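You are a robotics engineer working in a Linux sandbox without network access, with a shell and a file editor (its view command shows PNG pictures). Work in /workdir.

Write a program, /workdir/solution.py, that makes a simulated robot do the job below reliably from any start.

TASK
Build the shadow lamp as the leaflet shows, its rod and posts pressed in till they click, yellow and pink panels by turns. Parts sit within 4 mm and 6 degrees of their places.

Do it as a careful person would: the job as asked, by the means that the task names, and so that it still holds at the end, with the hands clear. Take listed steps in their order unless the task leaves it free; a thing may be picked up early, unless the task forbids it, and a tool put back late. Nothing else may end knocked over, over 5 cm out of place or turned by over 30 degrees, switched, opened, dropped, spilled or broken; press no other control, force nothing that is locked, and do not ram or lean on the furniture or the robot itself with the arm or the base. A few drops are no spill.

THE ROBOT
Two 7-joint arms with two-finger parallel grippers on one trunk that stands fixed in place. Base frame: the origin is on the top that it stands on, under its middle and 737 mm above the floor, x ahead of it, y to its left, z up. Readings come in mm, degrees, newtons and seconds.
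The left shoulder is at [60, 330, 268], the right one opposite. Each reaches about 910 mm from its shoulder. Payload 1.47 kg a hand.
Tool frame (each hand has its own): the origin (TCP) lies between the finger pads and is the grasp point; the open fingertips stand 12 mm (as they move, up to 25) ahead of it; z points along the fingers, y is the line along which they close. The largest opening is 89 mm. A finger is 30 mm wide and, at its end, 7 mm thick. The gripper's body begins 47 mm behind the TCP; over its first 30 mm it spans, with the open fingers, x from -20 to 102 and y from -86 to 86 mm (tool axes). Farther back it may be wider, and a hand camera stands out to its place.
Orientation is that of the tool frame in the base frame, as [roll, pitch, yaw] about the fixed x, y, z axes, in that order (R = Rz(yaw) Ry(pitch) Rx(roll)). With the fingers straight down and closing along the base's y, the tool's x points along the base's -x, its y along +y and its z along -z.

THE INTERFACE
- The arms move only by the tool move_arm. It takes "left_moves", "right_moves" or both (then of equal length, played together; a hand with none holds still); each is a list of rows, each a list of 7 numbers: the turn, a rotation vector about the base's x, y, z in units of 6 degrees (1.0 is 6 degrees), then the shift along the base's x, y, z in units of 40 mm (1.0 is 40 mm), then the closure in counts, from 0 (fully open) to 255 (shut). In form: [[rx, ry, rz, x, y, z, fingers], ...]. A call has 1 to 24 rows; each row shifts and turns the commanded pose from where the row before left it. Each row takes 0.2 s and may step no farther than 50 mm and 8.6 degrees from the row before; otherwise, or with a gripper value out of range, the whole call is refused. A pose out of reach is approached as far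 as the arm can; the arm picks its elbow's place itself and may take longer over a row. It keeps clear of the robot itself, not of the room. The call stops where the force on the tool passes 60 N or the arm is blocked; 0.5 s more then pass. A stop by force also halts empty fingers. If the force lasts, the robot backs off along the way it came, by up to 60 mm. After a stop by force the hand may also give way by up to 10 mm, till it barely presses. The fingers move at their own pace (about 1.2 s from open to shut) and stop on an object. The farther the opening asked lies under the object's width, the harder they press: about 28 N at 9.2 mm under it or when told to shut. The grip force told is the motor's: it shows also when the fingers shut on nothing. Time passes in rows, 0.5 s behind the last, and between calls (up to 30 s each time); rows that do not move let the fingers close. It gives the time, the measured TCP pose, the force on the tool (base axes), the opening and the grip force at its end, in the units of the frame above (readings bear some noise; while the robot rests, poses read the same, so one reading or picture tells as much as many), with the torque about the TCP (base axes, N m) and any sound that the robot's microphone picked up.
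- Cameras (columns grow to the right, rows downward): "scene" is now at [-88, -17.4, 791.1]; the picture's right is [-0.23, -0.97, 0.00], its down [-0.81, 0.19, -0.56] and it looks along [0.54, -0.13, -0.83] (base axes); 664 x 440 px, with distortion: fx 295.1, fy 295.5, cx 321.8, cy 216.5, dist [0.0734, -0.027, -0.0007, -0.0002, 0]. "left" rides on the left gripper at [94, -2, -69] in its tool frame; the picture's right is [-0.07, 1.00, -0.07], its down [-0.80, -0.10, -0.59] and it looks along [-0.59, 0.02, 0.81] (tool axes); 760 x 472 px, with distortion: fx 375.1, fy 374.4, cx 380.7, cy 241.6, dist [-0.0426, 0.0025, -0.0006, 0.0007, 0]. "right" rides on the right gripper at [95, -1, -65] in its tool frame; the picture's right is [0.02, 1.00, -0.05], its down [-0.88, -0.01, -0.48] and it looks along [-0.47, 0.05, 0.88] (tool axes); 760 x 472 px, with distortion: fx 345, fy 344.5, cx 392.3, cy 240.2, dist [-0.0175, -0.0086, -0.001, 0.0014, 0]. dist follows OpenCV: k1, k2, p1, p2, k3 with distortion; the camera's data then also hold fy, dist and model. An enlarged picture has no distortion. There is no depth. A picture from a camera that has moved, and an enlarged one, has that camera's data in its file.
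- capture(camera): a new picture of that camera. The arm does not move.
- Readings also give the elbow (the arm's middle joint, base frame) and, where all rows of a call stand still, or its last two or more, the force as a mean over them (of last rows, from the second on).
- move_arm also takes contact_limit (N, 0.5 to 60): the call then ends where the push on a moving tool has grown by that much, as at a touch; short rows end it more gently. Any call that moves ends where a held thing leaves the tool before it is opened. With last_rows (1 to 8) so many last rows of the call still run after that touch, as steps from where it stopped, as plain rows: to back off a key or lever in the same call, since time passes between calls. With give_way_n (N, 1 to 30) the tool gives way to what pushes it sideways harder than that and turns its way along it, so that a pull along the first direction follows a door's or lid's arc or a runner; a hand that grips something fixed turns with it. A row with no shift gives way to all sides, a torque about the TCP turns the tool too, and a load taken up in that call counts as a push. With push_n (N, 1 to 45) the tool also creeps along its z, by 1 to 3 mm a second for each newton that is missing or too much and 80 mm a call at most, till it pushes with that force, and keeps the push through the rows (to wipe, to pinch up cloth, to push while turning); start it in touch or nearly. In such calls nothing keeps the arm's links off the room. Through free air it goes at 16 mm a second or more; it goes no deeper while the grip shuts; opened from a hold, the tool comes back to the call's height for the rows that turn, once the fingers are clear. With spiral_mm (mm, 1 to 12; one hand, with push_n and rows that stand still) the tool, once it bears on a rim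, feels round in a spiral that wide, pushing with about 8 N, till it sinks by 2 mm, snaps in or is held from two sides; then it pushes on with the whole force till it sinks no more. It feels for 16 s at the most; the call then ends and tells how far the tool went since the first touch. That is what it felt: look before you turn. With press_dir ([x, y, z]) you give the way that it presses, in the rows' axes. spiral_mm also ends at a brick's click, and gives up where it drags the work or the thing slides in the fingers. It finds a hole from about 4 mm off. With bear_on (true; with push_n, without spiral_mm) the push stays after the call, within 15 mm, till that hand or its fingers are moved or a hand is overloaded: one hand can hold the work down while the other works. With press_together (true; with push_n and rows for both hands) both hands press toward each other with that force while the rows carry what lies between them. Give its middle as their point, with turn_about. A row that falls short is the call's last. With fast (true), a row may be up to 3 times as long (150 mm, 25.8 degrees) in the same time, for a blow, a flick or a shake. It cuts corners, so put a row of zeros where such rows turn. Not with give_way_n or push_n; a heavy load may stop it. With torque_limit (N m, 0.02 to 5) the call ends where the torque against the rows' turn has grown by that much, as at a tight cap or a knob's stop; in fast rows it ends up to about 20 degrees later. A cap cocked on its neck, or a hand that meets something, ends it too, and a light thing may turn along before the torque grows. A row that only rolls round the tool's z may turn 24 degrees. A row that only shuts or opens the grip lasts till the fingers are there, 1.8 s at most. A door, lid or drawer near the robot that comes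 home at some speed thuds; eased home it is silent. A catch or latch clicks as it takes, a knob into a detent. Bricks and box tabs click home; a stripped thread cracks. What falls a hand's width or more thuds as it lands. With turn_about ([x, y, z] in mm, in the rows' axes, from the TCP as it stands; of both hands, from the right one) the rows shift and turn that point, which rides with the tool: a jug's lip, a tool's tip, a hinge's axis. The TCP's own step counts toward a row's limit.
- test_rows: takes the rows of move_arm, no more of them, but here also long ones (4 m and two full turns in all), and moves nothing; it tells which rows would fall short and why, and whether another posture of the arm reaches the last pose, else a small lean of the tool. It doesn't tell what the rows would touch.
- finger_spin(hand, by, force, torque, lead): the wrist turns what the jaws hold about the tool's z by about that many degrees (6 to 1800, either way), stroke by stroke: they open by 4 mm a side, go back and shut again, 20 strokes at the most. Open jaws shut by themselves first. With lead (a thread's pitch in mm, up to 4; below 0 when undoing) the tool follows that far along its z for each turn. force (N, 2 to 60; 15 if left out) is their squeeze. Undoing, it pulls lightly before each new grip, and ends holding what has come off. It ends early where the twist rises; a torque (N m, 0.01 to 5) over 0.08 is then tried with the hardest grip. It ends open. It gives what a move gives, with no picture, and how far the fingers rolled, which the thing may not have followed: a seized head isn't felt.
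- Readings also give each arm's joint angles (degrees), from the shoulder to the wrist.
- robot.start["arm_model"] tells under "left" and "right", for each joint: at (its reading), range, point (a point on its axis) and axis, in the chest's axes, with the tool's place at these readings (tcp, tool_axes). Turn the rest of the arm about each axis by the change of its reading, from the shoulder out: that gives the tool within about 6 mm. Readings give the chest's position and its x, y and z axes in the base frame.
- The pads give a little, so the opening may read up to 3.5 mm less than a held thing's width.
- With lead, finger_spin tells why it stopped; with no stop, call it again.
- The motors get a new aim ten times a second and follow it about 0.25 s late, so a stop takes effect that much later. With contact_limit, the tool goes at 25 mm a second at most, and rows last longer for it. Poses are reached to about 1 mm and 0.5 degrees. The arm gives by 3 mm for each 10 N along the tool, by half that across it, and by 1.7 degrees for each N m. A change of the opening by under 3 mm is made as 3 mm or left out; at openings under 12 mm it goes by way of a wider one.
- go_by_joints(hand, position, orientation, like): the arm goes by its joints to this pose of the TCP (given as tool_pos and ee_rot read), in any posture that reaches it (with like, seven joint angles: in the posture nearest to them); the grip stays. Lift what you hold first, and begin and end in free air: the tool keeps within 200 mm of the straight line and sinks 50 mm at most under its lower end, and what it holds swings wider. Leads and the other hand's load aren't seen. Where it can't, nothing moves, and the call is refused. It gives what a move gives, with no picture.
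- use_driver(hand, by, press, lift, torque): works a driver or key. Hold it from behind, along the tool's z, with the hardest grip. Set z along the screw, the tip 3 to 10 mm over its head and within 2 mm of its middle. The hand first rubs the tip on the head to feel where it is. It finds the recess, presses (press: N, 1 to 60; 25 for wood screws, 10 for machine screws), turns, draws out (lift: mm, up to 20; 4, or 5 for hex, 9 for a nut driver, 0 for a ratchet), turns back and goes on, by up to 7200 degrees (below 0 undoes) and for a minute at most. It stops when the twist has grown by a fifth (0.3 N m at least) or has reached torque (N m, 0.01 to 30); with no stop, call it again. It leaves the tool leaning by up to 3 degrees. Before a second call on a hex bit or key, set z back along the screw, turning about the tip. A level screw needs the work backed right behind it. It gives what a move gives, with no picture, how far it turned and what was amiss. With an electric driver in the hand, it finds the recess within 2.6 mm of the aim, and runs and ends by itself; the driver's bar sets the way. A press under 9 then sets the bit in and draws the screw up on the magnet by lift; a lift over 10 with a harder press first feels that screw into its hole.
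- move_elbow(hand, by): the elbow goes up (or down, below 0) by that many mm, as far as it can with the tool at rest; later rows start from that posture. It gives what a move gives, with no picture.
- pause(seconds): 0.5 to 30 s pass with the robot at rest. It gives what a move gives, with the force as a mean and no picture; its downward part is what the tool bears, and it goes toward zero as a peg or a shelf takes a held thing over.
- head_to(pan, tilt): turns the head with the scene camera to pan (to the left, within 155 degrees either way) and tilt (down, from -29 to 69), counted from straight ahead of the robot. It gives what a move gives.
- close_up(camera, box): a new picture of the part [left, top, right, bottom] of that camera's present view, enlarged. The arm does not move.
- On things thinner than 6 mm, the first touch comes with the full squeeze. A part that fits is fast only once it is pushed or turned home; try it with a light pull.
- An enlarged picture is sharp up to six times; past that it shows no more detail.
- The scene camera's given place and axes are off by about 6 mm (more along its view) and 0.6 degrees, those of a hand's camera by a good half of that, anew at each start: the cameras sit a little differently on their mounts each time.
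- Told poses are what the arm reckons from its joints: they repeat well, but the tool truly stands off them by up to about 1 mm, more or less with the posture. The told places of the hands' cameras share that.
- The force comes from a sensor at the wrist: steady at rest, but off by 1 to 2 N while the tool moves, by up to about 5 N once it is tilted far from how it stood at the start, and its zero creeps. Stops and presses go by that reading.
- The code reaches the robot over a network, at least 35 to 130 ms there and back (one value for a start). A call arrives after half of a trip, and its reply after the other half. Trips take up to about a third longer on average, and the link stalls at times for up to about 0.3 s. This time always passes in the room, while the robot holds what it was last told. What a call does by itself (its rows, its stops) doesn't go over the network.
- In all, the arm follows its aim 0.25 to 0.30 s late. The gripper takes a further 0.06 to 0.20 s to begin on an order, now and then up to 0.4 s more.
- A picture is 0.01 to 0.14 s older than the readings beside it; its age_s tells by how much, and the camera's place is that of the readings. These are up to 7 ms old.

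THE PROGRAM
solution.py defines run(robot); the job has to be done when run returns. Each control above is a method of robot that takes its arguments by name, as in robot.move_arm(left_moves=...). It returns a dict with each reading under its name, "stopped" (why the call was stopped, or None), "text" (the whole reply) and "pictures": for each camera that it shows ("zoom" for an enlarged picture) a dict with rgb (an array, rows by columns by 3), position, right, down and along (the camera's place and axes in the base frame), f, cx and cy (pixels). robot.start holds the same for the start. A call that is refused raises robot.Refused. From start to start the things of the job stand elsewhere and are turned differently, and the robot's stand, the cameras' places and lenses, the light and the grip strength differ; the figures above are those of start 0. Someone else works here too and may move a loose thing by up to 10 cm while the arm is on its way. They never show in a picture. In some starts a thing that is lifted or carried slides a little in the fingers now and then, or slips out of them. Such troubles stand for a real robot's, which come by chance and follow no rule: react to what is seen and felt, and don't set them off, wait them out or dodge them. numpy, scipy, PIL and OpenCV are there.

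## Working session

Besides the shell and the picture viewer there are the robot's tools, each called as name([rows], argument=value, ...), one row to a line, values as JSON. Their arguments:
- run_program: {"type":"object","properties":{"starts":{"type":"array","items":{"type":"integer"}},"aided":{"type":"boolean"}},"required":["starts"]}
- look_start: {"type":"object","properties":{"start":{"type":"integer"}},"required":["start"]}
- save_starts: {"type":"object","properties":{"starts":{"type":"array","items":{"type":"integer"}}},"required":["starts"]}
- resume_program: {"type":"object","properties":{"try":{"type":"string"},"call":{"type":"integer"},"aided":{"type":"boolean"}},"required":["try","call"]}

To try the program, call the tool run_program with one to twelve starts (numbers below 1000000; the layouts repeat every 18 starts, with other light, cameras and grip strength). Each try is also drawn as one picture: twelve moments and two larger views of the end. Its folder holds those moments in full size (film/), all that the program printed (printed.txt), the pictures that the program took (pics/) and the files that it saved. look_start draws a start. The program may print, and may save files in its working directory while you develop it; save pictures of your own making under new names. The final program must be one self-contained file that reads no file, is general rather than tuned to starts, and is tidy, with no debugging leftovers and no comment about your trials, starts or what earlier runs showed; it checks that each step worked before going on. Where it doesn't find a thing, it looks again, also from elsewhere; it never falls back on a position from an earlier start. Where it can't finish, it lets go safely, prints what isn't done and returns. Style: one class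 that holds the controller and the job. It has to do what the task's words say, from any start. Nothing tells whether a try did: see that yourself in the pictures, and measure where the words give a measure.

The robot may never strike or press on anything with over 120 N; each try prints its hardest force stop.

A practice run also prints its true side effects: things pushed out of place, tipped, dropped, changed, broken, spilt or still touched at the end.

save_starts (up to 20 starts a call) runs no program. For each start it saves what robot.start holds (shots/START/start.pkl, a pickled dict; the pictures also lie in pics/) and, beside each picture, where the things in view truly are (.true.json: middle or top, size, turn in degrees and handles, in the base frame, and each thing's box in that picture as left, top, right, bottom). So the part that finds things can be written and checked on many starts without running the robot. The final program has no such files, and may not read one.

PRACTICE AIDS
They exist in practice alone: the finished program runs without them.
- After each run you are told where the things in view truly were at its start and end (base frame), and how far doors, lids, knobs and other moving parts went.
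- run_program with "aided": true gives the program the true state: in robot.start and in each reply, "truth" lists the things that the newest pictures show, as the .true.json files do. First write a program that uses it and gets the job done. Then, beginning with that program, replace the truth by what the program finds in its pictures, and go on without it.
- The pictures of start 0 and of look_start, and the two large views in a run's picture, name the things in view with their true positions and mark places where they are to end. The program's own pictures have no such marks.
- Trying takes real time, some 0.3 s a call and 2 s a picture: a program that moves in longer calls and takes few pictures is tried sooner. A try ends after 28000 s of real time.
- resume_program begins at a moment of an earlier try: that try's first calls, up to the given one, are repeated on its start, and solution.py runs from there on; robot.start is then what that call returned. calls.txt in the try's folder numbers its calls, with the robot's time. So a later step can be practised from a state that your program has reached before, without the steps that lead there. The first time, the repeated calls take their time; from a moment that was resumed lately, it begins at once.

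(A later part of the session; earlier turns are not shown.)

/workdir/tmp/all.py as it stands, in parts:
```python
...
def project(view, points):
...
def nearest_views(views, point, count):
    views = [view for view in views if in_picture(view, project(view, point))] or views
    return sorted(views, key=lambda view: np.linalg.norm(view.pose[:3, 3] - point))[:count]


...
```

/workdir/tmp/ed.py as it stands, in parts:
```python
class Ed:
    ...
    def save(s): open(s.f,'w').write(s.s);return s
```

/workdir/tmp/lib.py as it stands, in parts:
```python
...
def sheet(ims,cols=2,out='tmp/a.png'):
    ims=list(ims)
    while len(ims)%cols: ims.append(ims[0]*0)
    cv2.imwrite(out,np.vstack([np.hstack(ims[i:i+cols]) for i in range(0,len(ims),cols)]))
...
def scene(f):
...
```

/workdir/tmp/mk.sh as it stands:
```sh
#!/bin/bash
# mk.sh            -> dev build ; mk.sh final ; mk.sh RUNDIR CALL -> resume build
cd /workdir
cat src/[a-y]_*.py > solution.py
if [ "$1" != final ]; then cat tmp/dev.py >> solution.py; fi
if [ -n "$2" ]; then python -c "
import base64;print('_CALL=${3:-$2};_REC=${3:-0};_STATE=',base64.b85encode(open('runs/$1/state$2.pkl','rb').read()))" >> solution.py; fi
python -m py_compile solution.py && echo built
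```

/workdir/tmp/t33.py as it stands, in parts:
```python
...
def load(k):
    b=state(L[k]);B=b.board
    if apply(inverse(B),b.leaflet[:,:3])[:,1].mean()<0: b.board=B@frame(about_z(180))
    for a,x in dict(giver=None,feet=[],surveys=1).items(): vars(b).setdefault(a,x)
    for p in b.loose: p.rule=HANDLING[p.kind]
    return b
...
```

View /workdir/tmp/a.png

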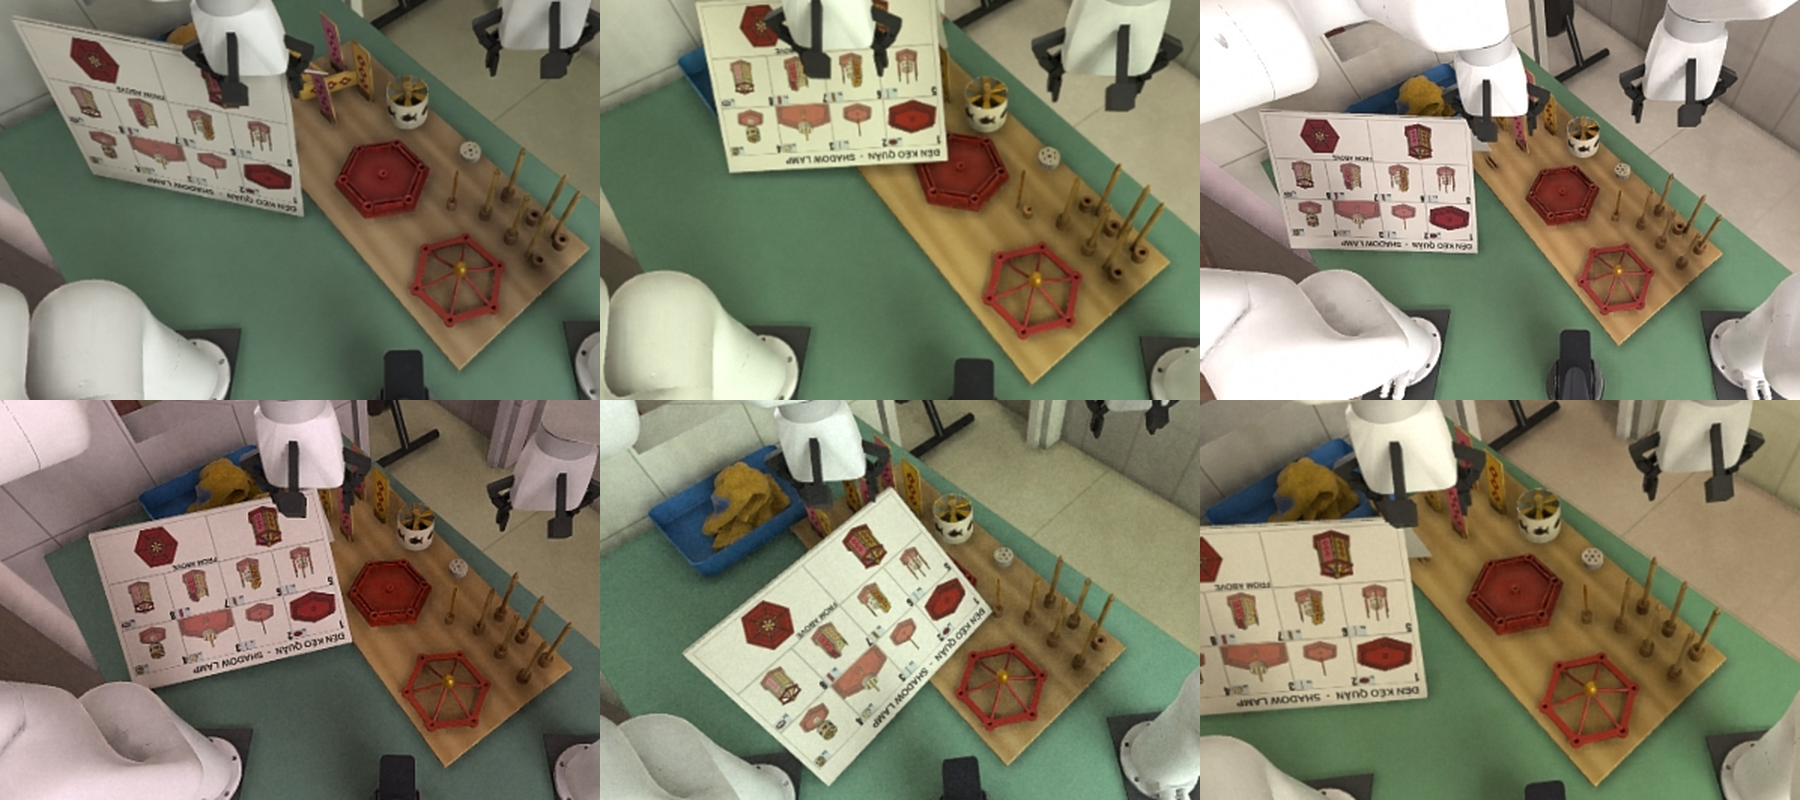

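```bash
cd /workdir && python - <<EOF
import json,glob
d=json.load(open(sorted(glob.glob('shots/64/pics/*scene.true.json'))[0]))
print(json.dumps(d)[:900])
EOF
ls runs/025_start64 | head -30; ls runs/025_start64/pics | head -60 | tr '\n' ' '; cat tmp/dev.py | head -150
```

```text
{"time_s": 0.0, "things": [{"name": "white light ring", "centre": [493.0, -122.0, 18.0], "size": [41.0, 39.0, 21.0], "yaw": -95.0, "tilt": 0, "foot_top_z": [7.0, 28.0], "box": [354, 196, 365, 207]}, {"name": "shadow drum", "centre": [586.0, -20.0, 50.0], "size": [85.0, 85.0, 86.0], "yaw": -60.0, "tilt": 0, "foot_top_z": [7.0, 94.0], "box": [323, 165, 344, 192]}, {"name": "yellow lamp panel", "centre": [571.0, 350.0, 32.0], "size": [54.0, 4.0, 138.0], "yaw": -41.0, "tilt": 70, "foot_top_z": [5.0, 58.0]}, {"name": "pink lamp panel", "centre": [580.0, 145.0, 76.0], "size": [54.0, 4.0, 138.0], "yaw": 39.0, "tilt": 0, "foot_top_z": [7.0, 145.0], "box": [287, 164, 297, 189]}, {"name": "yellow lamp panel", "centre": [641.0, 70.0, 76.0], "size": [54.0, 4.0, 138.0], "yaw": 39.0, "tilt": 0, "foot_top_z": [7.0, 145.0], "box": [306, 145, 317, 178]}, {"name": "pink lamp panel", "centre": [595.0, 282.
calls.txt
film
film.png
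log.pkl
log.txt
marks.pkl
pics
printed.txt
solution.py
state126.pkl
state183.pkl
state258.pkl
state314.pkl
state357.pkl
state409.pkl
state467.pkl
state525.pkl
state83.pkl
survey170.pkl
survey228.pkl
survey301.pkl
survey357.pkl
survey396.pkl
survey452.pkl
survey510.pkl
survey568.pkl
000_left.json 000_left.png 000_right.json 000_right.png 000_scene.json 000_scene.png 006_scene.json 006_scene.png 007_zoom.json 007_zoom.png 009_right.json 009_right.png 011_zoom.json 011_zoom.png 016_right.json 016_right.png 017_zoom.json 017_zoom.png 022_right.json 022_right.png 023_zoom.json 023_zoom.png 028_right.json 028_right.png 029_zoom.json 029_zoom.png 034_left.json 034_left.png 035_zoom.json 035_zoom.png 040_left.json 040_left.png 041_zoom.json 041_zoom.png 046_left.json 046_left.png 047_zoom.json 047_zoom.png 052_left.json 052_left.png 053_zoom.json 053_zoom.png 056_left.json 056_left.png 061_left.json 061_left.png 063_left.json 063_left.png 068_left.json 068_left.png 071_left.json 071_left.png 073_left.json 073_left.png 078_left.json 078_left.png 083_left.json 083_left.png 088_left.json 088_left.png 

# ======================= development hooks (not part of the final program)
import pickle,time,sys,traceback,base64,zlib
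np.set_printoptions(suppress=True,precision=1,linewidth=200)
_T0=time.time();_G=Record(n=0,b=None,out=open('log.txt','w'),truth=None,pic=0)
def log(*a): print(f'[{_G.n}]',*a,file=_G.out,flush=True)
class _Proxy:
    def __init__(s,r): s.r=r;s.start=r.start;s.Refused=r.Refused
    def __getattr__(s,k):
        def call(**kw):
            _G.n+=1
            try: o=getattr(s.r,k)(**kw)
            except s.Refused as e: log('REFUSED',k,e);raise
            if (o.get('stopped') and 'as much as was asked' not in o['stopped']) or o.get('heard'): log('  ev',str(o.get('stopped'))[:110],'|',o.get('heard'))
            _watch(o)
            if k in('capture','close_up'): _G.truth=o.get('truth');_G.pic=_G.n
            return o
        return call
def _things(T): return [] if not T else T['things'] if isinstance(T,dict) else T
def _watch(o):
    b=_G.b;T=_things(o.get('truth'))
    if not T or b is None or not getattr(b,'busy',None) or b.busy+'_tool_pos' not in o: return
    tool=frame(Rotation.from_euler('xyz',o[b.busy+'_ee_rot'],degrees=True).as_matrix(),o[b.busy+'_tool_pos'])
    _G.hist.append((_G.n,o['time_s'],b.busy,tool,o[b.busy+'_grip_width'],b.load and b.load.kind,[(t['name'],t['centre'],t.get('tilt')) for t in T if 'centre' in t]))
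    if b.load:
        c=apply(tool@b.load.held,UP*b.load.shape.edges[:,2].max()/2);T=[t for t in T if b.load.kind in t['name']]
        if not T: return
        t=min(T,key=lambda t:np.linalg.norm(c-t['centre']));rel=apply(inverse(tool),t['centre'])
        if np.linalg.norm(c-t['centre'])>45: return
        if _G.rel is not None and np.linalg.norm(rel-_G.rel)>2.5: log('  SLID',b.load.kind,rel-_G.rel,'tilt',t['tilt']);_G.rel=None
        if _G.rel is None: _G.rel=rel
    else: _G.rel=None
_G.rel=None;_G.hist=[]
def _six(T): return np.r_[turn_vector(T[:3,:3]),T[:3,3]]
def _true(shape,pose):
    T=_G.truth
    if not T: return ''
    T=T['things'] if isinstance(T,dict) else T
    kind=[k for k,s in _G.b.shapes.items() if s is shape]
    T=[t for t in T if kind and kind[0] in t['name']]
    if not T: return ''
    c=apply(pose,UP*(shape.edges[:,2].max()+5.7*(kind[0]=='ring'))/2);t=min(T,key=lambda t:np.linalg.norm(c-t['centre']))
    return f"est-true {c-t['centre']} tilt {angle_between(pose[:3,2],UP):.1f}/{t['tilt']}"
_fit=fit
def fit(shape,pose,views,leeway,reaches,others=(),**kw):
    r=_fit(shape,pose,views,leeway,reaches,others,**kw);f=sys._getframe(1)
    while f.f_code.co_name in('<genexpr>','best'): f=f.f_back
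    who=f.f_code.co_name
    if who not in('attempt','calibrate','candidates','fit_in_hand','refit','find_workplace'): _note(who,r,shape,pose,views,leeway,reaches,others,kw)
    return r
_refit=refit
def refit(shape,pose,views,leeway,others,anchor=None):
    r=_refit(shape,pose,views,leeway,others,anchor);f=sys._getframe(1)
    while f.f_code.co_name in('<genexpr>','best','fit_lamp'): f=f.f_back
    if f.f_code.co_name=='inspect': _G.insp.append(r.support)
    if f.f_code.co_name not in('sits','inspect','hold_out'): _note(f.f_code.co_name,r,shape,pose,views,leeway,None,others,{})
    return r
_fih=fit_in_hand
def fit_in_hand(part,tool,views,others):
    shape,held=part.shape,part.held;r=_fih(part,tool,views,others);_note('hand',r,shape,tool@held,views,None,None,others,dict(anchor=tool@frame(place=UP*12)));return r
def _note(who,r,shape,pose,views,leeway,reaches,others,kw):
    if 1:
        A=kw.get('anchor');kind=[k for k,s in _G.b.shapes.items() if s is shape]
        d=_six(inverse(A)@r.pose@inverse(pose)@A) if A is not None else np.r_[turn_vector(r.pose[:3,:3]@pose[:3,:3].T),(r.pose-pose)[:3,3]]
        log('  fit',who,*kind,f'sup {r.support:.2f} n {r.count} strain {r.strain:.1f} d',d,_true(shape,r.pose))
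        for v in views:
            P=apply(r.pose,outline(shape,apply(inverse(r.pose),v.pose[:3,3]))[:,:3]);P=P[in_sight(v,P,others)]
            _G.marks.setdefault(getattr(v,'n',0),[]).append(np.float32(project(v,P)))
        _G.fits.append(dict(n=_G.n,who=who,kind=kind,size=_G.b.size,pose=pose,views=[getattr(v,'n',0) for v in views],leeway=leeway,reaches=reaches,others=[(o.kind,o.pose) for o in others],kw=kw,out=r.pose,truth=_G.truth))
_G.marks={};_G.fits=[];_G.views={}
class Dev(LampBuilder):
    def look(s,hand,*a,**k):
        v=super().look(hand,*a,**k);v.n=_G.n;v.truth=_things(_G.truth);_G.views[v.n]=Record(**{**vars(v),'image':None,'blurred':{},'tool':s.pose(s.busy or 'left')});return v
    def calibrate(s,hand,target):
        b,v=super().calibrate(hand,target);c=s.correction[hand];s.info[hand]=(b,c);log('cal',hand,b.pose[:3,3],round(b.size,4),round(b.support,2),_six(c).round(2).tolist());return b,v
    def correct_camera(s,n,by,V):
        super().correct_camera(n,by,V)
        if n=='scene': log('cal scene',_six(by))
    def find_parts(s,views):
        V=[Record(**{**vars(v),'blurred':{}}) for v in views]
        pickle.dump(dict(V=V,info=s.info,base=s.base.pose,board=s.board,size=s.size,built=[(p.kind,p.seat) for p in s.built],leaflet=s.leaflet),open('log.pkl' if not len(s.leaflet) else f'survey{_G.n}.pkl','wb'))
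        super().find_parts(views);log('found',' '.join(f'{p.name[:3]}{p.support*100:.0f}@{p.pose[0,3]:.0f},{p.pose[1,3]:.0f}'+('L' if p.pose[2,2]<.9 else '') for p in s.loose),'holders',len(s.holders))
    def dump(s):
        st={k:v for k,v in vars(s).items() if k not in('robot','reply')};st['camera']={h:Record(**{**vars(c),'blurred':{},'image':c.image*0}) for h,c in s.camera.items()}
        open(f'state{_G.n}.pkl','wb').write(zlib.compress(pickle.dumps(st)))
    def build_one(s,*a):
        s.dump()
        try: return super().build_one(*a)
        except ValueError: log('FAIL',traceback.format_exc()[-900:]);raise
    def give_up(s,e): log(traceback.format_exc()[-700:]);super().give_up(e)
    def get_bearings(s):
        if '_STATE' not in globals(): return super().get_bearings()
        if '_HOOK' in globals(): exec(_HOOK,globals(),dict(s=s))
        elif _REC:
            if s.width(s.busy)<1: s.closure[s.busy]=255
            s.recover()
    def recover(s): 
        s.dump();log('RECOVER')
        try: return super().recover()
        except ValueError: log('FAIL',traceback.format_exc()[-900:]);raise
    def pick(s,c):
        h,p=c.hand,c.part;a=p.pose@c.grasp;sh=s.shoulder[h]
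        log('PLAN',p.name,'SIDE'*by_its_sides(p),p.pose[:3,3],h,f'tilt {90-angle_between(a[:3,0],UP):.0f} spin {arm_posture(sh,a).spin:.0f} gap {hand_gap(a[None],p.rule.opening,s.obstacles(p))[0]:.1f} reach {reach_margin(sh,a):.0f} cost {c.cost:.0f} t={s.reply["time_s"]:.0f} real={time.time()-_T0:.0f}')
        super().pick(c)
    def set_down(s,h,p,a): super().set_down(h,p,a);log('SETDOWN',p.name,p.pose[:3,3])
    def sits(s,p,V):
        r=super().sits(p,V);log('  sits',p.name,r,_six(inverse(s.base.pose@p.seat)@p.pose));return r
    def inspect(s,p):
        a=p.support;n=len(s.loose);_G.insp=[];super().inspect(p);log('INSPECT',p.name,f'{a:.2f}',np.round(_G.insp,2).tolist(),len(s.loose)>n,middle_of(p),_true(p.shape,p.pose))
    def choose_seat(s,h,p,seats):
        super().choose_seat(h,p,seats);a=s.tool_for(p,UP*HANDLING[p.kind].drop);sh=s.shoulder[h]
        log(f'  seat spin {arm_posture(sh,a).spin:.0f} gap {hand_gap(a[None],HANDLING[p.kind].opening,s.obstacles(p))[0]:.1f} reach {reach_margin(sh,a):.0f}')
    def require(s,c,t,*a):
        if not c: log('FAIL',t)
        super().require(c,t,*a)
    def travel(s,hand,goal,*a,**k):
        try: return super().travel(hand,goal,*a,**k)
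        finally:
            if s.loose or s.built: log('  at',goal[:3,3],'err',_six(inverse(goal)@s.pose(hand)),'J',np.round(s.reply[hand+'_joint angles']).astype(int),'w',s.width(hand))
    def send(s,hand,steps,**k):
        ok=super().send(hand,steps,**k);f=sys._getframe(1)
        if f.f_code.co_name=='move': f=f.f_back
        who=f.f_code.co_name;p=s.load
        if who in('lower','set_down','press_on_tip') and (who!='press_on_tip' or 'push_n' in k) or (who=='press' and len(steps)==1 and (s.clicked or s.force(hand)[2]>30)) or (not ok):
            rel=(inverse(s.base.pose@p.seat)@s.pose(hand)@p.held)[:3,3] if p and getattr(p,'seat',None) is not None else s.pose(hand)[:3,3]
            log('   ',who,rel,'F',s.force(hand),'w',s.width(hand),'' if ok else 'STOP')
        return ok
def run(robot):
    r=_Proxy(robot)
    try:
        if '_STATE' in globals():
            b=_G.b=Dev.__new__(Dev);vars(b).update(pickle.loads(zlib.decompress(base64.b85decode(_STATE))));b.robot=r;b.reply=r.start;_G.n=_CALL
            for k,x in dict(giver=None,feet=[],surveys=1).items(): vars(b).setdefault(k,x)
            b.shapes={k:scaled(x,b.size) for k,x in SHAPES.items()}
            for p in b.loose+b.built+b.holders+[b.base]+[b.load]*bool(b.load): p.shape=b.shapes[p.kind];p.rule=(LIFTING if (p.rule.grip==60 if getattr(p,'rule',0) else 0) else HANDLING).get(p.kind)
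            b.run()
        else:
            b=_G.b=Dev(r);b.info={};b.run()
    except Exception:
        log(traceback.format_exc());print(traceback.format_exc()[-100:])
    pickle.dump(dict(marks=_G.marks,fits=_G.fits,views=_G.views,hist=_G.hist),open('marks.pkl','wb'))
    print('built',len(b.built),'fails',open('log.txt').read().count('FAIL'),'real',round(time.time()-_T0))
```

```bash
cd /workdir && python - <<EOF
import json,glob
for s in (10,28,64,82,100,136):
    seen={}
    for f in sorted(glob.glob(f'shots/{s}/pics/*.true.json')):
        for t in json.load(open(f))['things']:
            if 'centre' in t: seen[(t['name'],tuple(round(v) for v in t['centre']))]=t
    print(s,'; '.join(f"{n.split()[0]} {p} t{t.get('tilt')} z{t.get('foot_top_z')}"+(str(t['size']) if 'leaflet' in n else '') for (n,p),t in seen.items() if t.get('tilt') or 'leaflet' in n), '| panels',sum('panel' in n for n,p in seen))
EOF
grep -E "found|FAIL|INSPECT|PLAN" runs/025_start64/log.txt | cut -c1-260 | head -12
python - <<EOF
from PIL import Image
ns=['078_left','083_left','088_left','073_left']
S=Image.new('RGB',(1520,944))
for i,n in enumerate(ns): S.paste(Image.open(f'/workdir/runs/025_start64/pics/{n}.png'),(i%2*760,i//2*472))
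S.save('/workdir/tmp/a.png')
EOF
```

```text
10 yellow (642, 145, 34) t90 z[7.0, 61.0]; pink (574, 150, 76) t3 z[7.0, 145.0]; yellow (634, 72, 76) t1 z[7.0, 145.0]; pink (596, 297, 79) t10 z[7.0, 151.0]; yellow (723, 222, 8) t99 z[-5.0, 21.0]; pink (711, 136, 76) t3 z[7.0, 145.0] | panels 6
28 yellow (817, 242, -3) t90 z[-5.0, -1.0]; pink (817, 232, 1) t90 z[-1.0, 3.0]; pink (835, 134, 5) t94 z[-5.0, 14.0]; leaflet (551, 278, 106) t106 z[-41.0, 253.0][420.0, 193.0, 265.0] | panels 4
64 yellow (571, 350, 32) t70 z[5.0, 58.0]; yellow (658, 204, 76) t3 z[7.0, 145.0]; pink (719, 128, 76) t3 z[7.0, 145.0] | panels 6
82 yellow (662, 363, 36) t105 z[6.0, 67.0]; pink (601, 124, 76) t3 z[7.0, 145.0]; yellow (659, 46, 76) t3 z[7.0, 145.0]; pink (622, 260, 76) t3 z[7.0, 145.0]; yellow (680, 181, 76) t3 z[7.0, 145.0]; pink (737, 103, 76) t3 z[7.0, 145.0]; brass (368, -106, 68) t2 z[7.0, 129.0] | panels 6
100 yellow (552, 225, 76) t3 z[7.0, 145.0]; pink (614, 143, 76) t3 z[7.0, 145.0]; yellow (657, 54, 76) t3 z[7.0, 145.0]; pink (619, 268, 76) t3 z[7.0, 145.0]; yellow (677, 190, 76) t3 z[7.0, 145.0]; pink (735, 112, 76) t3 z[7.0, 145.0]; brass (366, -96, 68) t3 z[7.0, 129.0] | panels 6
136 yellow (604, 254, 53) t73 z[7.0, 99.0]; pink (607, 126, 76) t3 z[7.0, 145.0]; yellow (664, 47, 76) t3 z[7.0, 145.0]; yellow (686, 183, 76) t3 z[7.0, 145.0]; pink (743, 104, 76) t3 z[7.0, 145.0]; brass (368, -98, 68) t4 z[7.0, 129.0] | panels 6
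[83] INSPECT pink panel 0.42 [0.63, 0.64, 0.65, 0.63, 0.63] True [791.8 318.7  11.5] est-true [133.8 114.7 -64.5] tilt 89.9/3
[83] found roo67@208,-89 dru73@587,-20 rin76@494,-122 yel69@642,70 pin65@580,146 pin63@719,129 pin63@595,282 yel63@657,206 pos56@321,-259 pos54@275,-281 pos53@374,-201 pos52@239,-235 pos48@288,-195 pos48@337,-156 rod47@358,-96 pin42@844,363L holders 8
[83] PLAN rod  [357.7 -96.3   6.8] left tilt -0 spin -12 gap 18.7 reach 117 cost 1 t=146 real=200
[126] FAIL no hand can get at it
[183] INSPECT yellow panel 0.48 [0.7, 0.7, 0.7, 0.39, 0.41] True [562.9 340.6  29.1] est-true [-0.1  0.6 -0.9] tilt 107.9/72
[183] found roo68@207,-89 dru73@586,-20 rin73@494,-122 yel63@642,70 yel62@656,205 pin60@580,146 pin59@595,282 pin59@719,129 pos57@321,-259 pos53@373,-201 pos53@275,-280 pos50@238,-235 pos49@288,-195 pos47@337,-156 yel48@606,390L holders 11
[183] FAIL no hand can get at it
[243] INSPECT panel 0.48 [0.29, 0.29, 0.28, 0.31, 0.3] False [290.9 297.7  13.3] est-true [-272.1  -42.3  -16.7] tilt 83.5/72
[258] INSPECT yellow panel 0.47 [0.68, 0.68, 0.68, 0.43, 0.4] True [563.  340.6  29. ] est-true [-0.   0.6 -1. ] tilt 107.9/72
[258] found roo67@208,-89 dru72@586,-20 rin75@494,-122 yel68@642,70 pin65@718,129 pin61@595,282 yel59@658,204 pin59@580,146 pos52@321,-259 pos52@275,-281 pos51@373,-202 pos49@239,-235 pos45@287,-196 pos46@337,-156 yel47@606,390L holders 9
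[258] FAIL no hand can get at it
[314] INSPECT yellow panel 0.54 [0.67, 0.67, 0.67, 0.42, 0.4] True [562.9 340.8  29.1] est-true [-0.1  0.8 -0.9] tilt 107.9/72
```

View /workdir/tmp/a.png

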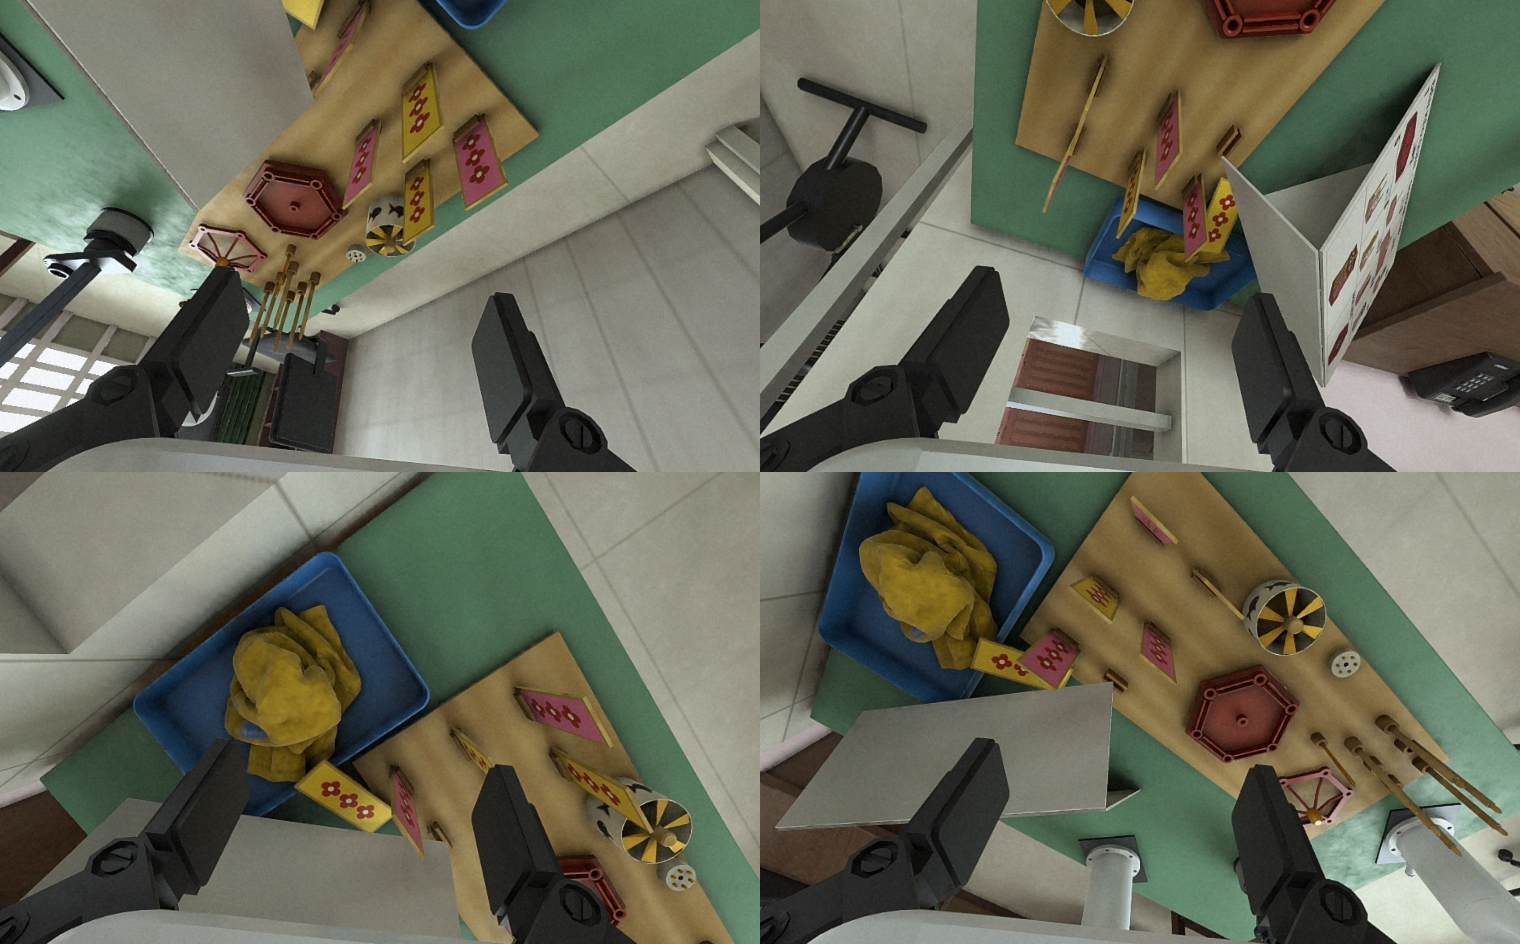

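```bash
cd /workdir && cat tmp/t35.py; echo ----; cat tmp/t34.py; echo ----; cat tmp/chaos.py; for s in 53 56; do ls runs/032_start$s | grep survey | tr '\n' ' '; grep -E "found|FAIL|INSPECT|CHAOS|DROP" runs/032_start$s/log.txt | cut -c1-200 | tail -12; done
```

```text
exec(open('tmp/lib.py').read())
np.set_printoptions(precision=1)
for f in sys.argv[1:]:
    b,V,T=scene(f);T=pickle.load(open(f.replace('survey','lying')+'x','rb'));c=np.array(T[0]['centre']);print(f,T[0]['name'],c,T[0]['tilt'])
    _fg=globals().setdefault('_fg0',fallen_guesses)
    def fallen_guesses(kind,shape,lines,views):
        d=np.linalg.norm(np.cross(lines[:,0]-c,unit(lines[:,1]-lines[:,0])),axis=1);m=(d<10)&(np.linalg.norm(lines.mean(1)-c,axis=1)<70)
        print(' lines',len(lines),'near',np.nonzero(m)[0]);G=_fg(kind,shape,lines,views)
        D=np.array([np.linalg.norm(apply(g,UP*shape.edges[:,2].max()/2)-c) for g in G]);print(' guesses',len(G),[(i,round(D[i])) for i in np.nonzero(D<45)[0]])
        for i in np.nonzero(D<45)[0][:4]:
            part=Record(kind=kind,shape=shape,pose=G[i]);r=fit(shape,G[i],nearest_views(views,middle_of(part),9),[5,5,6,4,4,4],[4,3,2,1.2,.6],b.others(part),anchor=frame(G[i][:3,:3],middle_of(part)));part.pose=r.pose
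            print('  ',i,middle_of(part)-c,round(r.support,2),round(own_support(part,views,b.others(part)),2),b.is_free(part))
        return G
    b.inspect=lambda p:None;b.close_views=lambda p:V;b.find_parts(V)
----
exec(open('tmp/lib.py').read())
np.set_printoptions(precision=0)
F=[]
for r in sorted(glob.glob(f'runs/{sys.argv[1]}_start*')):
    seen=[]
    for f in sorted(glob.glob(r+'/survey*.pkl'),key=lambda s:int(s.split('survey')[1][:-4])):
        c=f.replace('survey','lying')+'x'
        if not os.path.exists(c):
            b,V,T=scene(f);pickle.dump([t for t in T if t.get('tilt',0)>40 and any(k in t['name'] for k in SLENDER)],open(c,'wb'))
        T=pickle.load(open(c,'rb'));key=[(t['name'],tuple(np.round(np.array(t['centre'])/40))) for t in T[:1]]
        if T and seen.count(key)<2: seen.append(key);F.append(f)
for f in F[int(sys.argv[2])::2]:
    b,V,T=scene(f);T=pickle.load(open(f.replace('survey','lying')+'x','rb'));out=[];t0=time.time()
    def insp(p):
        d=min([np.linalg.norm(middle_of(p)-t['centre']) for t in T if p.kind in t['name']]+[999])
        out.append(f'{p.kind}{p.support:.2f}'+('*' if d<22 else str(middle_of(p))))
        if d<22: b.add(p,V)
    b.inspect=insp;b.close_views=lambda p:V
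    b.find_parts(V);print(f[14:-4].replace('/survey','/'),'OK  ' if len(b.loose+b.built)==16 else 'MISS',*out,flush=True)
----

# ---- practice only: let parts fall on purpose to exercise the recovery
_Base=Dev
class Dev(_Base):
    def __init__(s,r):
        super().__init__(r);R=_G.R=np.random.default_rng(int(abs(sum(r.start['pictures']['left']['position']))*1000))
        _G.drops={n for n,p in [(0,_P[0]),(1,_P[1]),(2,_P[2]),(3+R.integers(6),_P[3]),(9+R.integers(6),_P[4]),(15,_P[5])] if R.random()<p};log('CHAOS',sorted(map(int,_G.drops)));_G.k=None
    def insert(s,h,p):
        if len(s.built) in _G.drops: _G.drops.discard(len(s.built));_G.k=int(_G.R.integers(1,7))
        return super().insert(h,p)
    def travel(s,h,goal):
        if _G.k is None or not s.load: return super().travel(h,goal)
        k,_G.k=_G.k,None;path=[s.pose(h)]
        for g in s.route(h,goal): path+=list(sweep(s.shoulder[h],path[-1],g,46))
        rows=s.rows(h,steps_along(path))[:k+3]
        for r in rows[k:]: r[6]=int((89.6-s.width(h)-8)/.351)
        s.reply=s.robot.move_arm(**{h+'_moves':rows});s.send(h,np.zeros((4,6)));log('DROPPED',s.load.name,k,s.pose(h)[:3,3])
        s.require(False,'dropped on purpose')
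survey168.pkl survey516.pkl survey693.pkl survey736.pkl survey781.pkl survey826.pkl survey869.pkl survey912.pkl survey968.pkl [781] FAIL it was not found
[826] found roo65@281,-65 pin64@752,-27 pin58@729,-122 pin57@823,-156 holders 12
[826] FAIL it was not found
[869] found roo67@281,-65 pin59@752,-27 pin58@729,-122 pin55@822,-155 holders 11
[869] FAIL it was not found
[925] INSPECT panel 0.34 [0.39, 0.41, 0.45, 0.35, 0.44] False [795.7 -53.2  18.2] est-true [-50.3  28.8  12.2] tilt 80.9/90
[925] found roo67@281,-65 pin59@751,-27 pin56@729,-122 pin54@823,-156 holders 11
[925] FAIL it was not found
[968] found roo67@281,-65 pin63@752,-27 pin57@729,-122 pin57@823,-156 holders 13
[968] FAIL it was not found
[968] FAIL it was not found
RuntimeError: it was not found
survey137.pkl survey180.pkl survey227.pkl survey272.pkl survey319.pkl survey362.pkl survey436.pkl [227] FAIL it was not found
[272] found roo62@243,-107 dru73@608,-260 rin74@486,-298 yel65@700,-28 pin61@703,-124 yel60@707,-220 pin59@784,-37 pin59@788,-238 yel58@791,-100 pos55@329,-254 pos55@354,-204 pos54@222,-292 pos51@250,
[272] FAIL it was not found
[319] found roo65@244,-107 dru72@608,-260 rin75@486,-298 yel70@700,-28 pin66@784,-37 yel65@791,-100 yel65@707,-220 pin64@703,-124 pin62@788,-238 pos60@216,-206 pos56@330,-254 pos55@354,-204 pos55@250,
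[319] FAIL it was not found
[377] INSPECT rod 0.50 [0.64, 0.63, 0.64, 0.55, 0.49, 0.67, 0.67, 0.57, 0.49, 0.51] True [ 373.  -242.3    3.9] est-true [-0.  -0.3 -2.1] tilt 89.5/90
[377] found roo64@243,-107 dru71@608,-260 rin70@486,-297 yel62@791,-101 pin62@703,-125 yel62@707,-221 pin63@788,-238 pin59@784,-37 yel59@699,-28 pos55@216,-207 pos54@330,-254 pos51@354,-204 pos51@247,
[391] FAIL the fingers met something
[436] found roo64@243,-107 dru74@608,-260 rin75@486,-297 yel65@699,-28 pin62@784,-37 yel62@791,-100 yel61@707,-220 pin59@703,-124 pin59@788,-238 pos57@329,-254 pos54@216,-207 pos55@222,-292 pos54@354,
[436] FAIL it was not found
[436] FAIL it was not found
RuntimeError: it was not found
```

```bash
cd /workdir && cat tmp/lib.py | head -40; tmp/mk.sh; (timeout 560 python tmp/t34.py 032 0 > tmp/o0.txt 2>&1 & timeout 560 python tmp/t34.py 032 1 > tmp/o1.txt 2>&1; wait); sort tmp/o0.txt tmp/o1.txt | cut -c1-170
```

```text
import glob,json,pickle,time,sys,os
os.environ['OPENBLAS_NUM_THREADS']='1'
_s=''.join(open(f).read() for f in sorted(glob.glob('/workdir/src/[a-y]_*.py')));open('/workdir/tmp/all.py','w').write(_s);exec(compile(_s,'/workdir/tmp/all.py','exec'))
np.set_printoptions(suppress=True,precision=2,linewidth=170)
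def draw(view,items,k=1,others=()):
    im=cv2.resize(view.image[...,::-1].copy(),None,fx=2,fy=2)
    for shape,pose,*c in items:
        P=apply(pose,outline(shape,apply(inverse(pose),view.pose[:3,3]))[:,:3]);P=P[in_sight(view,P,others)]
        for x in project(view,P): cv2.circle(im,(int((x[0]*2+.5)*16),int((x[1]*2+.5)*16)),20,c[0] if c else (255,255,0),-1,cv2.LINE_AA,4)
    return cv2.resize(im,(int(760*k),int(472*k)),interpolation=cv2.INTER_AREA)
def sheet(ims,cols=2,out='tmp/a.png'):
    ims=list(ims)
    while len(ims)%cols: ims.append(ims[0]*0)
    cv2.imwrite(out,np.vstack([np.hstack(ims[i:i+cols]) for i in range(0,len(ims),cols)]))
def truth(start): return json.load(open(f'shots/{start%18}/pics/000_scene.true.json'))['things']
def data(st):
    return pickle.load(open(sorted(glob.glob(f'runs/*_start{st}/log.pkl'))[-1],'rb'))
def offline(st):
    L=data(st);b=LampBuilder(Record(start=pickle.load(open(f'shots/{st%18}/start.pkl','rb'))))
    b.size=L['size'];b.board=L['board'];b.shapes={k:scaled(s,b.size) for k,s in SHAPES.items()};b.base=Record(kind='base',shape=b.shapes['base'],pose=L['base'])
    return b,L['V']
def scene(f):
    L=pickle.load(open(f,'rb'));st=int(f.split('_start')[1].split('/')[0]);b=LampBuilder(Record(start=pickle.load(open(f'shots/{st%18}/start.pkl','rb'))))
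    b.size=L['size'];b.board=L['board'];b.shapes={k:scaled(s,b.size) for k,s in SHAPES.items()};b.base=Record(kind='base',shape=b.shapes['base'],pose=L['base'])
    b.built=[Record(kind=k,name=k,rule=HANDLING[k],seat=s,shape=b.shapes[k],pose=L['base']@s) for k,s in L.get('built',[])]
    T={}
    for v in L['V']:
        v.slack=.5
        for t in getattr(v,'truth',[]): T[(t['name'],tuple(t['centre']))]=t
    return b,L['V'],list(T.values())
import zlib
def state(f):
    b=LampBuilder.__new__(LampBuilder);vars(b).update(pickle.loads(zlib.decompress(open(f,'rb').read())));return b
def loadviews(run):
    sys.path.insert(0,'/workdir/tmp');from pics import picmap
    PM=picmap(run);M=pickle.load(open(run+'/marks.pkl','rb'))
    def get(n):
        v=M['views'][n]
        return Record(**{**vars(v),'image':cv2.imread(PM[n])[...,::-1].copy(),'blurred':{}})
    return M,get
built
    T=pickle.load(open(c,'rb'));key=[(t['name'],tuple(np.round(np.array(t['centre'])/40))) for t in T[:1]]
  File "/workdir/tmp/t34.py", line 10, in <module>
51/881 OK   panel0.60*
52/1114 OK   panel0.54*
52/253 OK   rod0.47[724. 102.   6.] rod0.45*
53/693 MISS
56/137 OK   rod0.50*
61/538 OK   post0.55*
63/548 MISS
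65/135 OK   rod0.59*
EOFError: Ran out of input
Traceback (most recent call last):
```

```bash
cd /workdir && (timeout 560 python tmp/t35.py runs/032_start53/survey{693,736,781}.pkl > tmp/o0.txt 2>&1 & timeout 560 python tmp/t35.py runs/032_start56/survey{180,227,272}.pkl > tmp/o1.txt 2>&1; wait); cat tmp/o0.txt tmp/o1.txt | cut -c1-170; grep -vE "^\[[0-9]+\]   at|sits" runs/032_start56/log.txt | sed -n '6,22p' | cut -c1-190
python - <<EOF
exec(open('tmp/lib.py').read())
ims=[]
for f,c in (('runs/032_start53/survey693.pkl',[846,-82,6]),('runs/032_start56/survey180.pkl',[373,-242,4])):
    b,V,T=scene(f)
    for v in nearest_views(V,np.array(c,float),4):
        x,y=project(v,np.array(c,float)).astype(int)
        im=cv2.copyMakeBorder(v.image[...,::-1],110,110,110,110,0)[y:y+220,x:x+220]
        ims.append(cv2.resize(im,(400,400),interpolation=cv2.INTER_CUBIC))
sheet(ims,4)
EOF
```

```text
runs/032_start53/survey693.pkl yellow lamp panel [846. -82.   6.] 90
 lines 300 near []
 guesses 30 [(np.int64(0), 0), (np.int64(4), 32), (np.int64(9), 6), (np.int64(15), 43), (np.int64(16), 33), (np.int64(18), 37), (np.int64(19), 8), (np.int64(22), 37), (np
   0 [ 0.4 -1.2 -1.7] 0.66 0.59 True
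   4 [  0.2 -28.3 -23.5] 0.36 0.31 True
   9 [ 0.3 -1.2 -1.7] 0.66 0.59 True
   15 [  4.2  36.3 -20.9] 0.33 0.3 True
runs/032_start53/survey736.pkl yellow lamp panel [846. -82.   6.] 90
 lines 300 near []
 guesses 30 [(np.int64(0), 3), (np.int64(1), 6), (np.int64(2), 2), (np.int64(3), 9), (np.int64(4), 6), (np.int64(5), 39), (np.int64(7), 34), (np.int64(8), 26), (np.int64(
   0 [ 0.6 -1.4 -1.6] 0.65 0.59 True
   1 [ 0.5 -1.5 -1.5] 0.64 0.59 True
   2 [ 0.6 -1.5 -1.6] 0.65 0.6 True
   3 [ 0.5 -1.5 -1.5] 0.64 0.6 True
runs/032_start53/survey781.pkl yellow lamp panel [846. -82.   6.] 90
 lines 300 near []
 guesses 30 [(np.int64(0), 4), (np.int64(1), 40), (np.int64(2), 42), (np.int64(3), 6)]
   0 [ 1.2 -0.9 -2.4] 0.67 0.59 True
   1 [  4.   31.8 -18.4] 0.37 0.33 True
   2 [ 13.  -29.9 -35.3] 0.28 0.27 True
   3 [ 1.2 -1.  -2.4] 0.67 0.59 True
runs/032_start56/survey180.pkl brass pivot rod [ 373. -242.    6.] 90
 lines 300 near [ 11  12  14  15  16  17  29  30  40  52  53  60  70  71  76  79  81  84  85  86  96 100 107 110 113 114 148 157 160 169 204 214 239 291 293]
 guesses 30 [(np.int64(0), 1), (np.int64(1), 3), (np.int64(2), 8), (np.int64(3), 14), (np.int64(4), 12), (np.int64(5), 6), (np.int64(6), 6), (np.int64(7), 6), (np.int64(8
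   0 [-0.5 -0.1 -1.7] 0.57 0.52 True
   1 [-0.2 -0.9 -0.4] 0.55 0.5 True
   2 [-0.1  0.1 -3.2] 0.57 0.5 True
   3 [  1.1 -12.8  -3.7] 0.47 0.43 True
runs/032_start56/survey227.pkl brass pivot rod [ 373. -242.    6.] 90
 lines 300 near [ 43  45  59  61  74  85  90  98 105 116 122 126 139 158 170 176 179 184 200 211 215 229 231 234 242 243 244 249 270 276 278 293]
 guesses 30 [(np.int64(0), 1), (np.int64(1), 2), (np.int64(2), 3), (np.int64(6), 11), (np.int64(7), 11), (np.int64(8), 17), (np.int64(9), 7), (np.int64(10), 18), (np.int6
   0 [-0.1 -0.2 -1.4] 0.58 0.52 True
   1 [-0.1 -0.4 -2.1] 0.58 0.52 True
   2 [-0.3 -0.1 -2. ] 0.59 0.52 True
   6 [  0.7 -10.9  -1.8] 0.5 0.46 True
runs/032_start56/survey272.pkl brass pivot rod [ 373. -242.    6.] 90
 lines 300 near [ 14  51  58  61  67  72  77  80  86  88  99 101 112 116 122 131 132 137 139 145 146 151 164 165 170 177 178 181 182 186 198 204 210 211 222 226 227 229 2
 256 278 287]
 guesses 30 [(np.int64(0), 13), (np.int64(1), 10), (np.int64(2), 1), (np.int64(3), 14), (np.int64(4), 2), (np.int64(5), 13), (np.int64(6), 13), (np.int64(7), 10), (np.int
   0 [  0.5 -11.5  -3.5] 0.53 0.46 True
   1 [  0.4 -11.2  -2.2] 0.5 0.46 True
   2 [-0.3  0.5 -1.5] 0.56 0.5 True
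   3 [  0.2 -10.5  -2. ] 0.51 0.46 True
[76] PLAN rod  [ 368.3 -175.7    1.8] left tilt 0 spin -30 gap 13.0 reach 116 cost 5 t=114 real=161
[81]   fit sight_part rod sup 0.74 n 69 strain 0.6 d [ 0.1  0.   0.  -0.4  1.5 -0. ] est-true [-0.1  0.9 -1.3] tilt 0.1/0
[88]   seat spin -28 gap 40.0 reach 73
[91] DROPPED rod 3 [ 423.6 -146.4  181.5]
[91] FAIL dropped on purpose
[91] RECOVER
[137] found roo63@243,-107 dru72@608,-260 rin74@486,-297 yel63@791,-100 yel62@700,-28 yel62@707,-220 pin60@703,-124 pin60@784,-37 pin58@788,-238 pos55@354,-204 pos55@329,-254 pos53@215,-207 
[137] FAIL it was not found
[137] RECOVER
[180] found roo63@243,-107 dru73@608,-260 rin75@486,-297 yel64@791,-100 yel62@700,-28 pin62@784,-37 yel60@707,-220 pin60@788,-238 pin57@703,-124 pos58@216,-207 pos55@329,-254 pos56@222,-293 
[180] FAIL it was not found
[180] RECOVER
[227] found roo62@243,-107 dru72@608,-260 rin75@486,-297 yel65@791,-100 yel64@700,-28 pin64@703,-124 pin63@784,-37 yel63@707,-220 pin61@788,-237 pos53@222,-293 pos52@329,-254 pos50@354,-204 
[227] FAIL it was not found
[227] RECOVER
[272] found roo62@243,-107 dru73@608,-260 rin74@486,-298 yel65@700,-28 pin61@703,-124 yel60@707,-220 pin59@784,-37 pin59@788,-238 yel58@791,-100 pos55@329,-254 pos55@354,-204 pos54@222,-292 
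[272] FAIL it was not found
```

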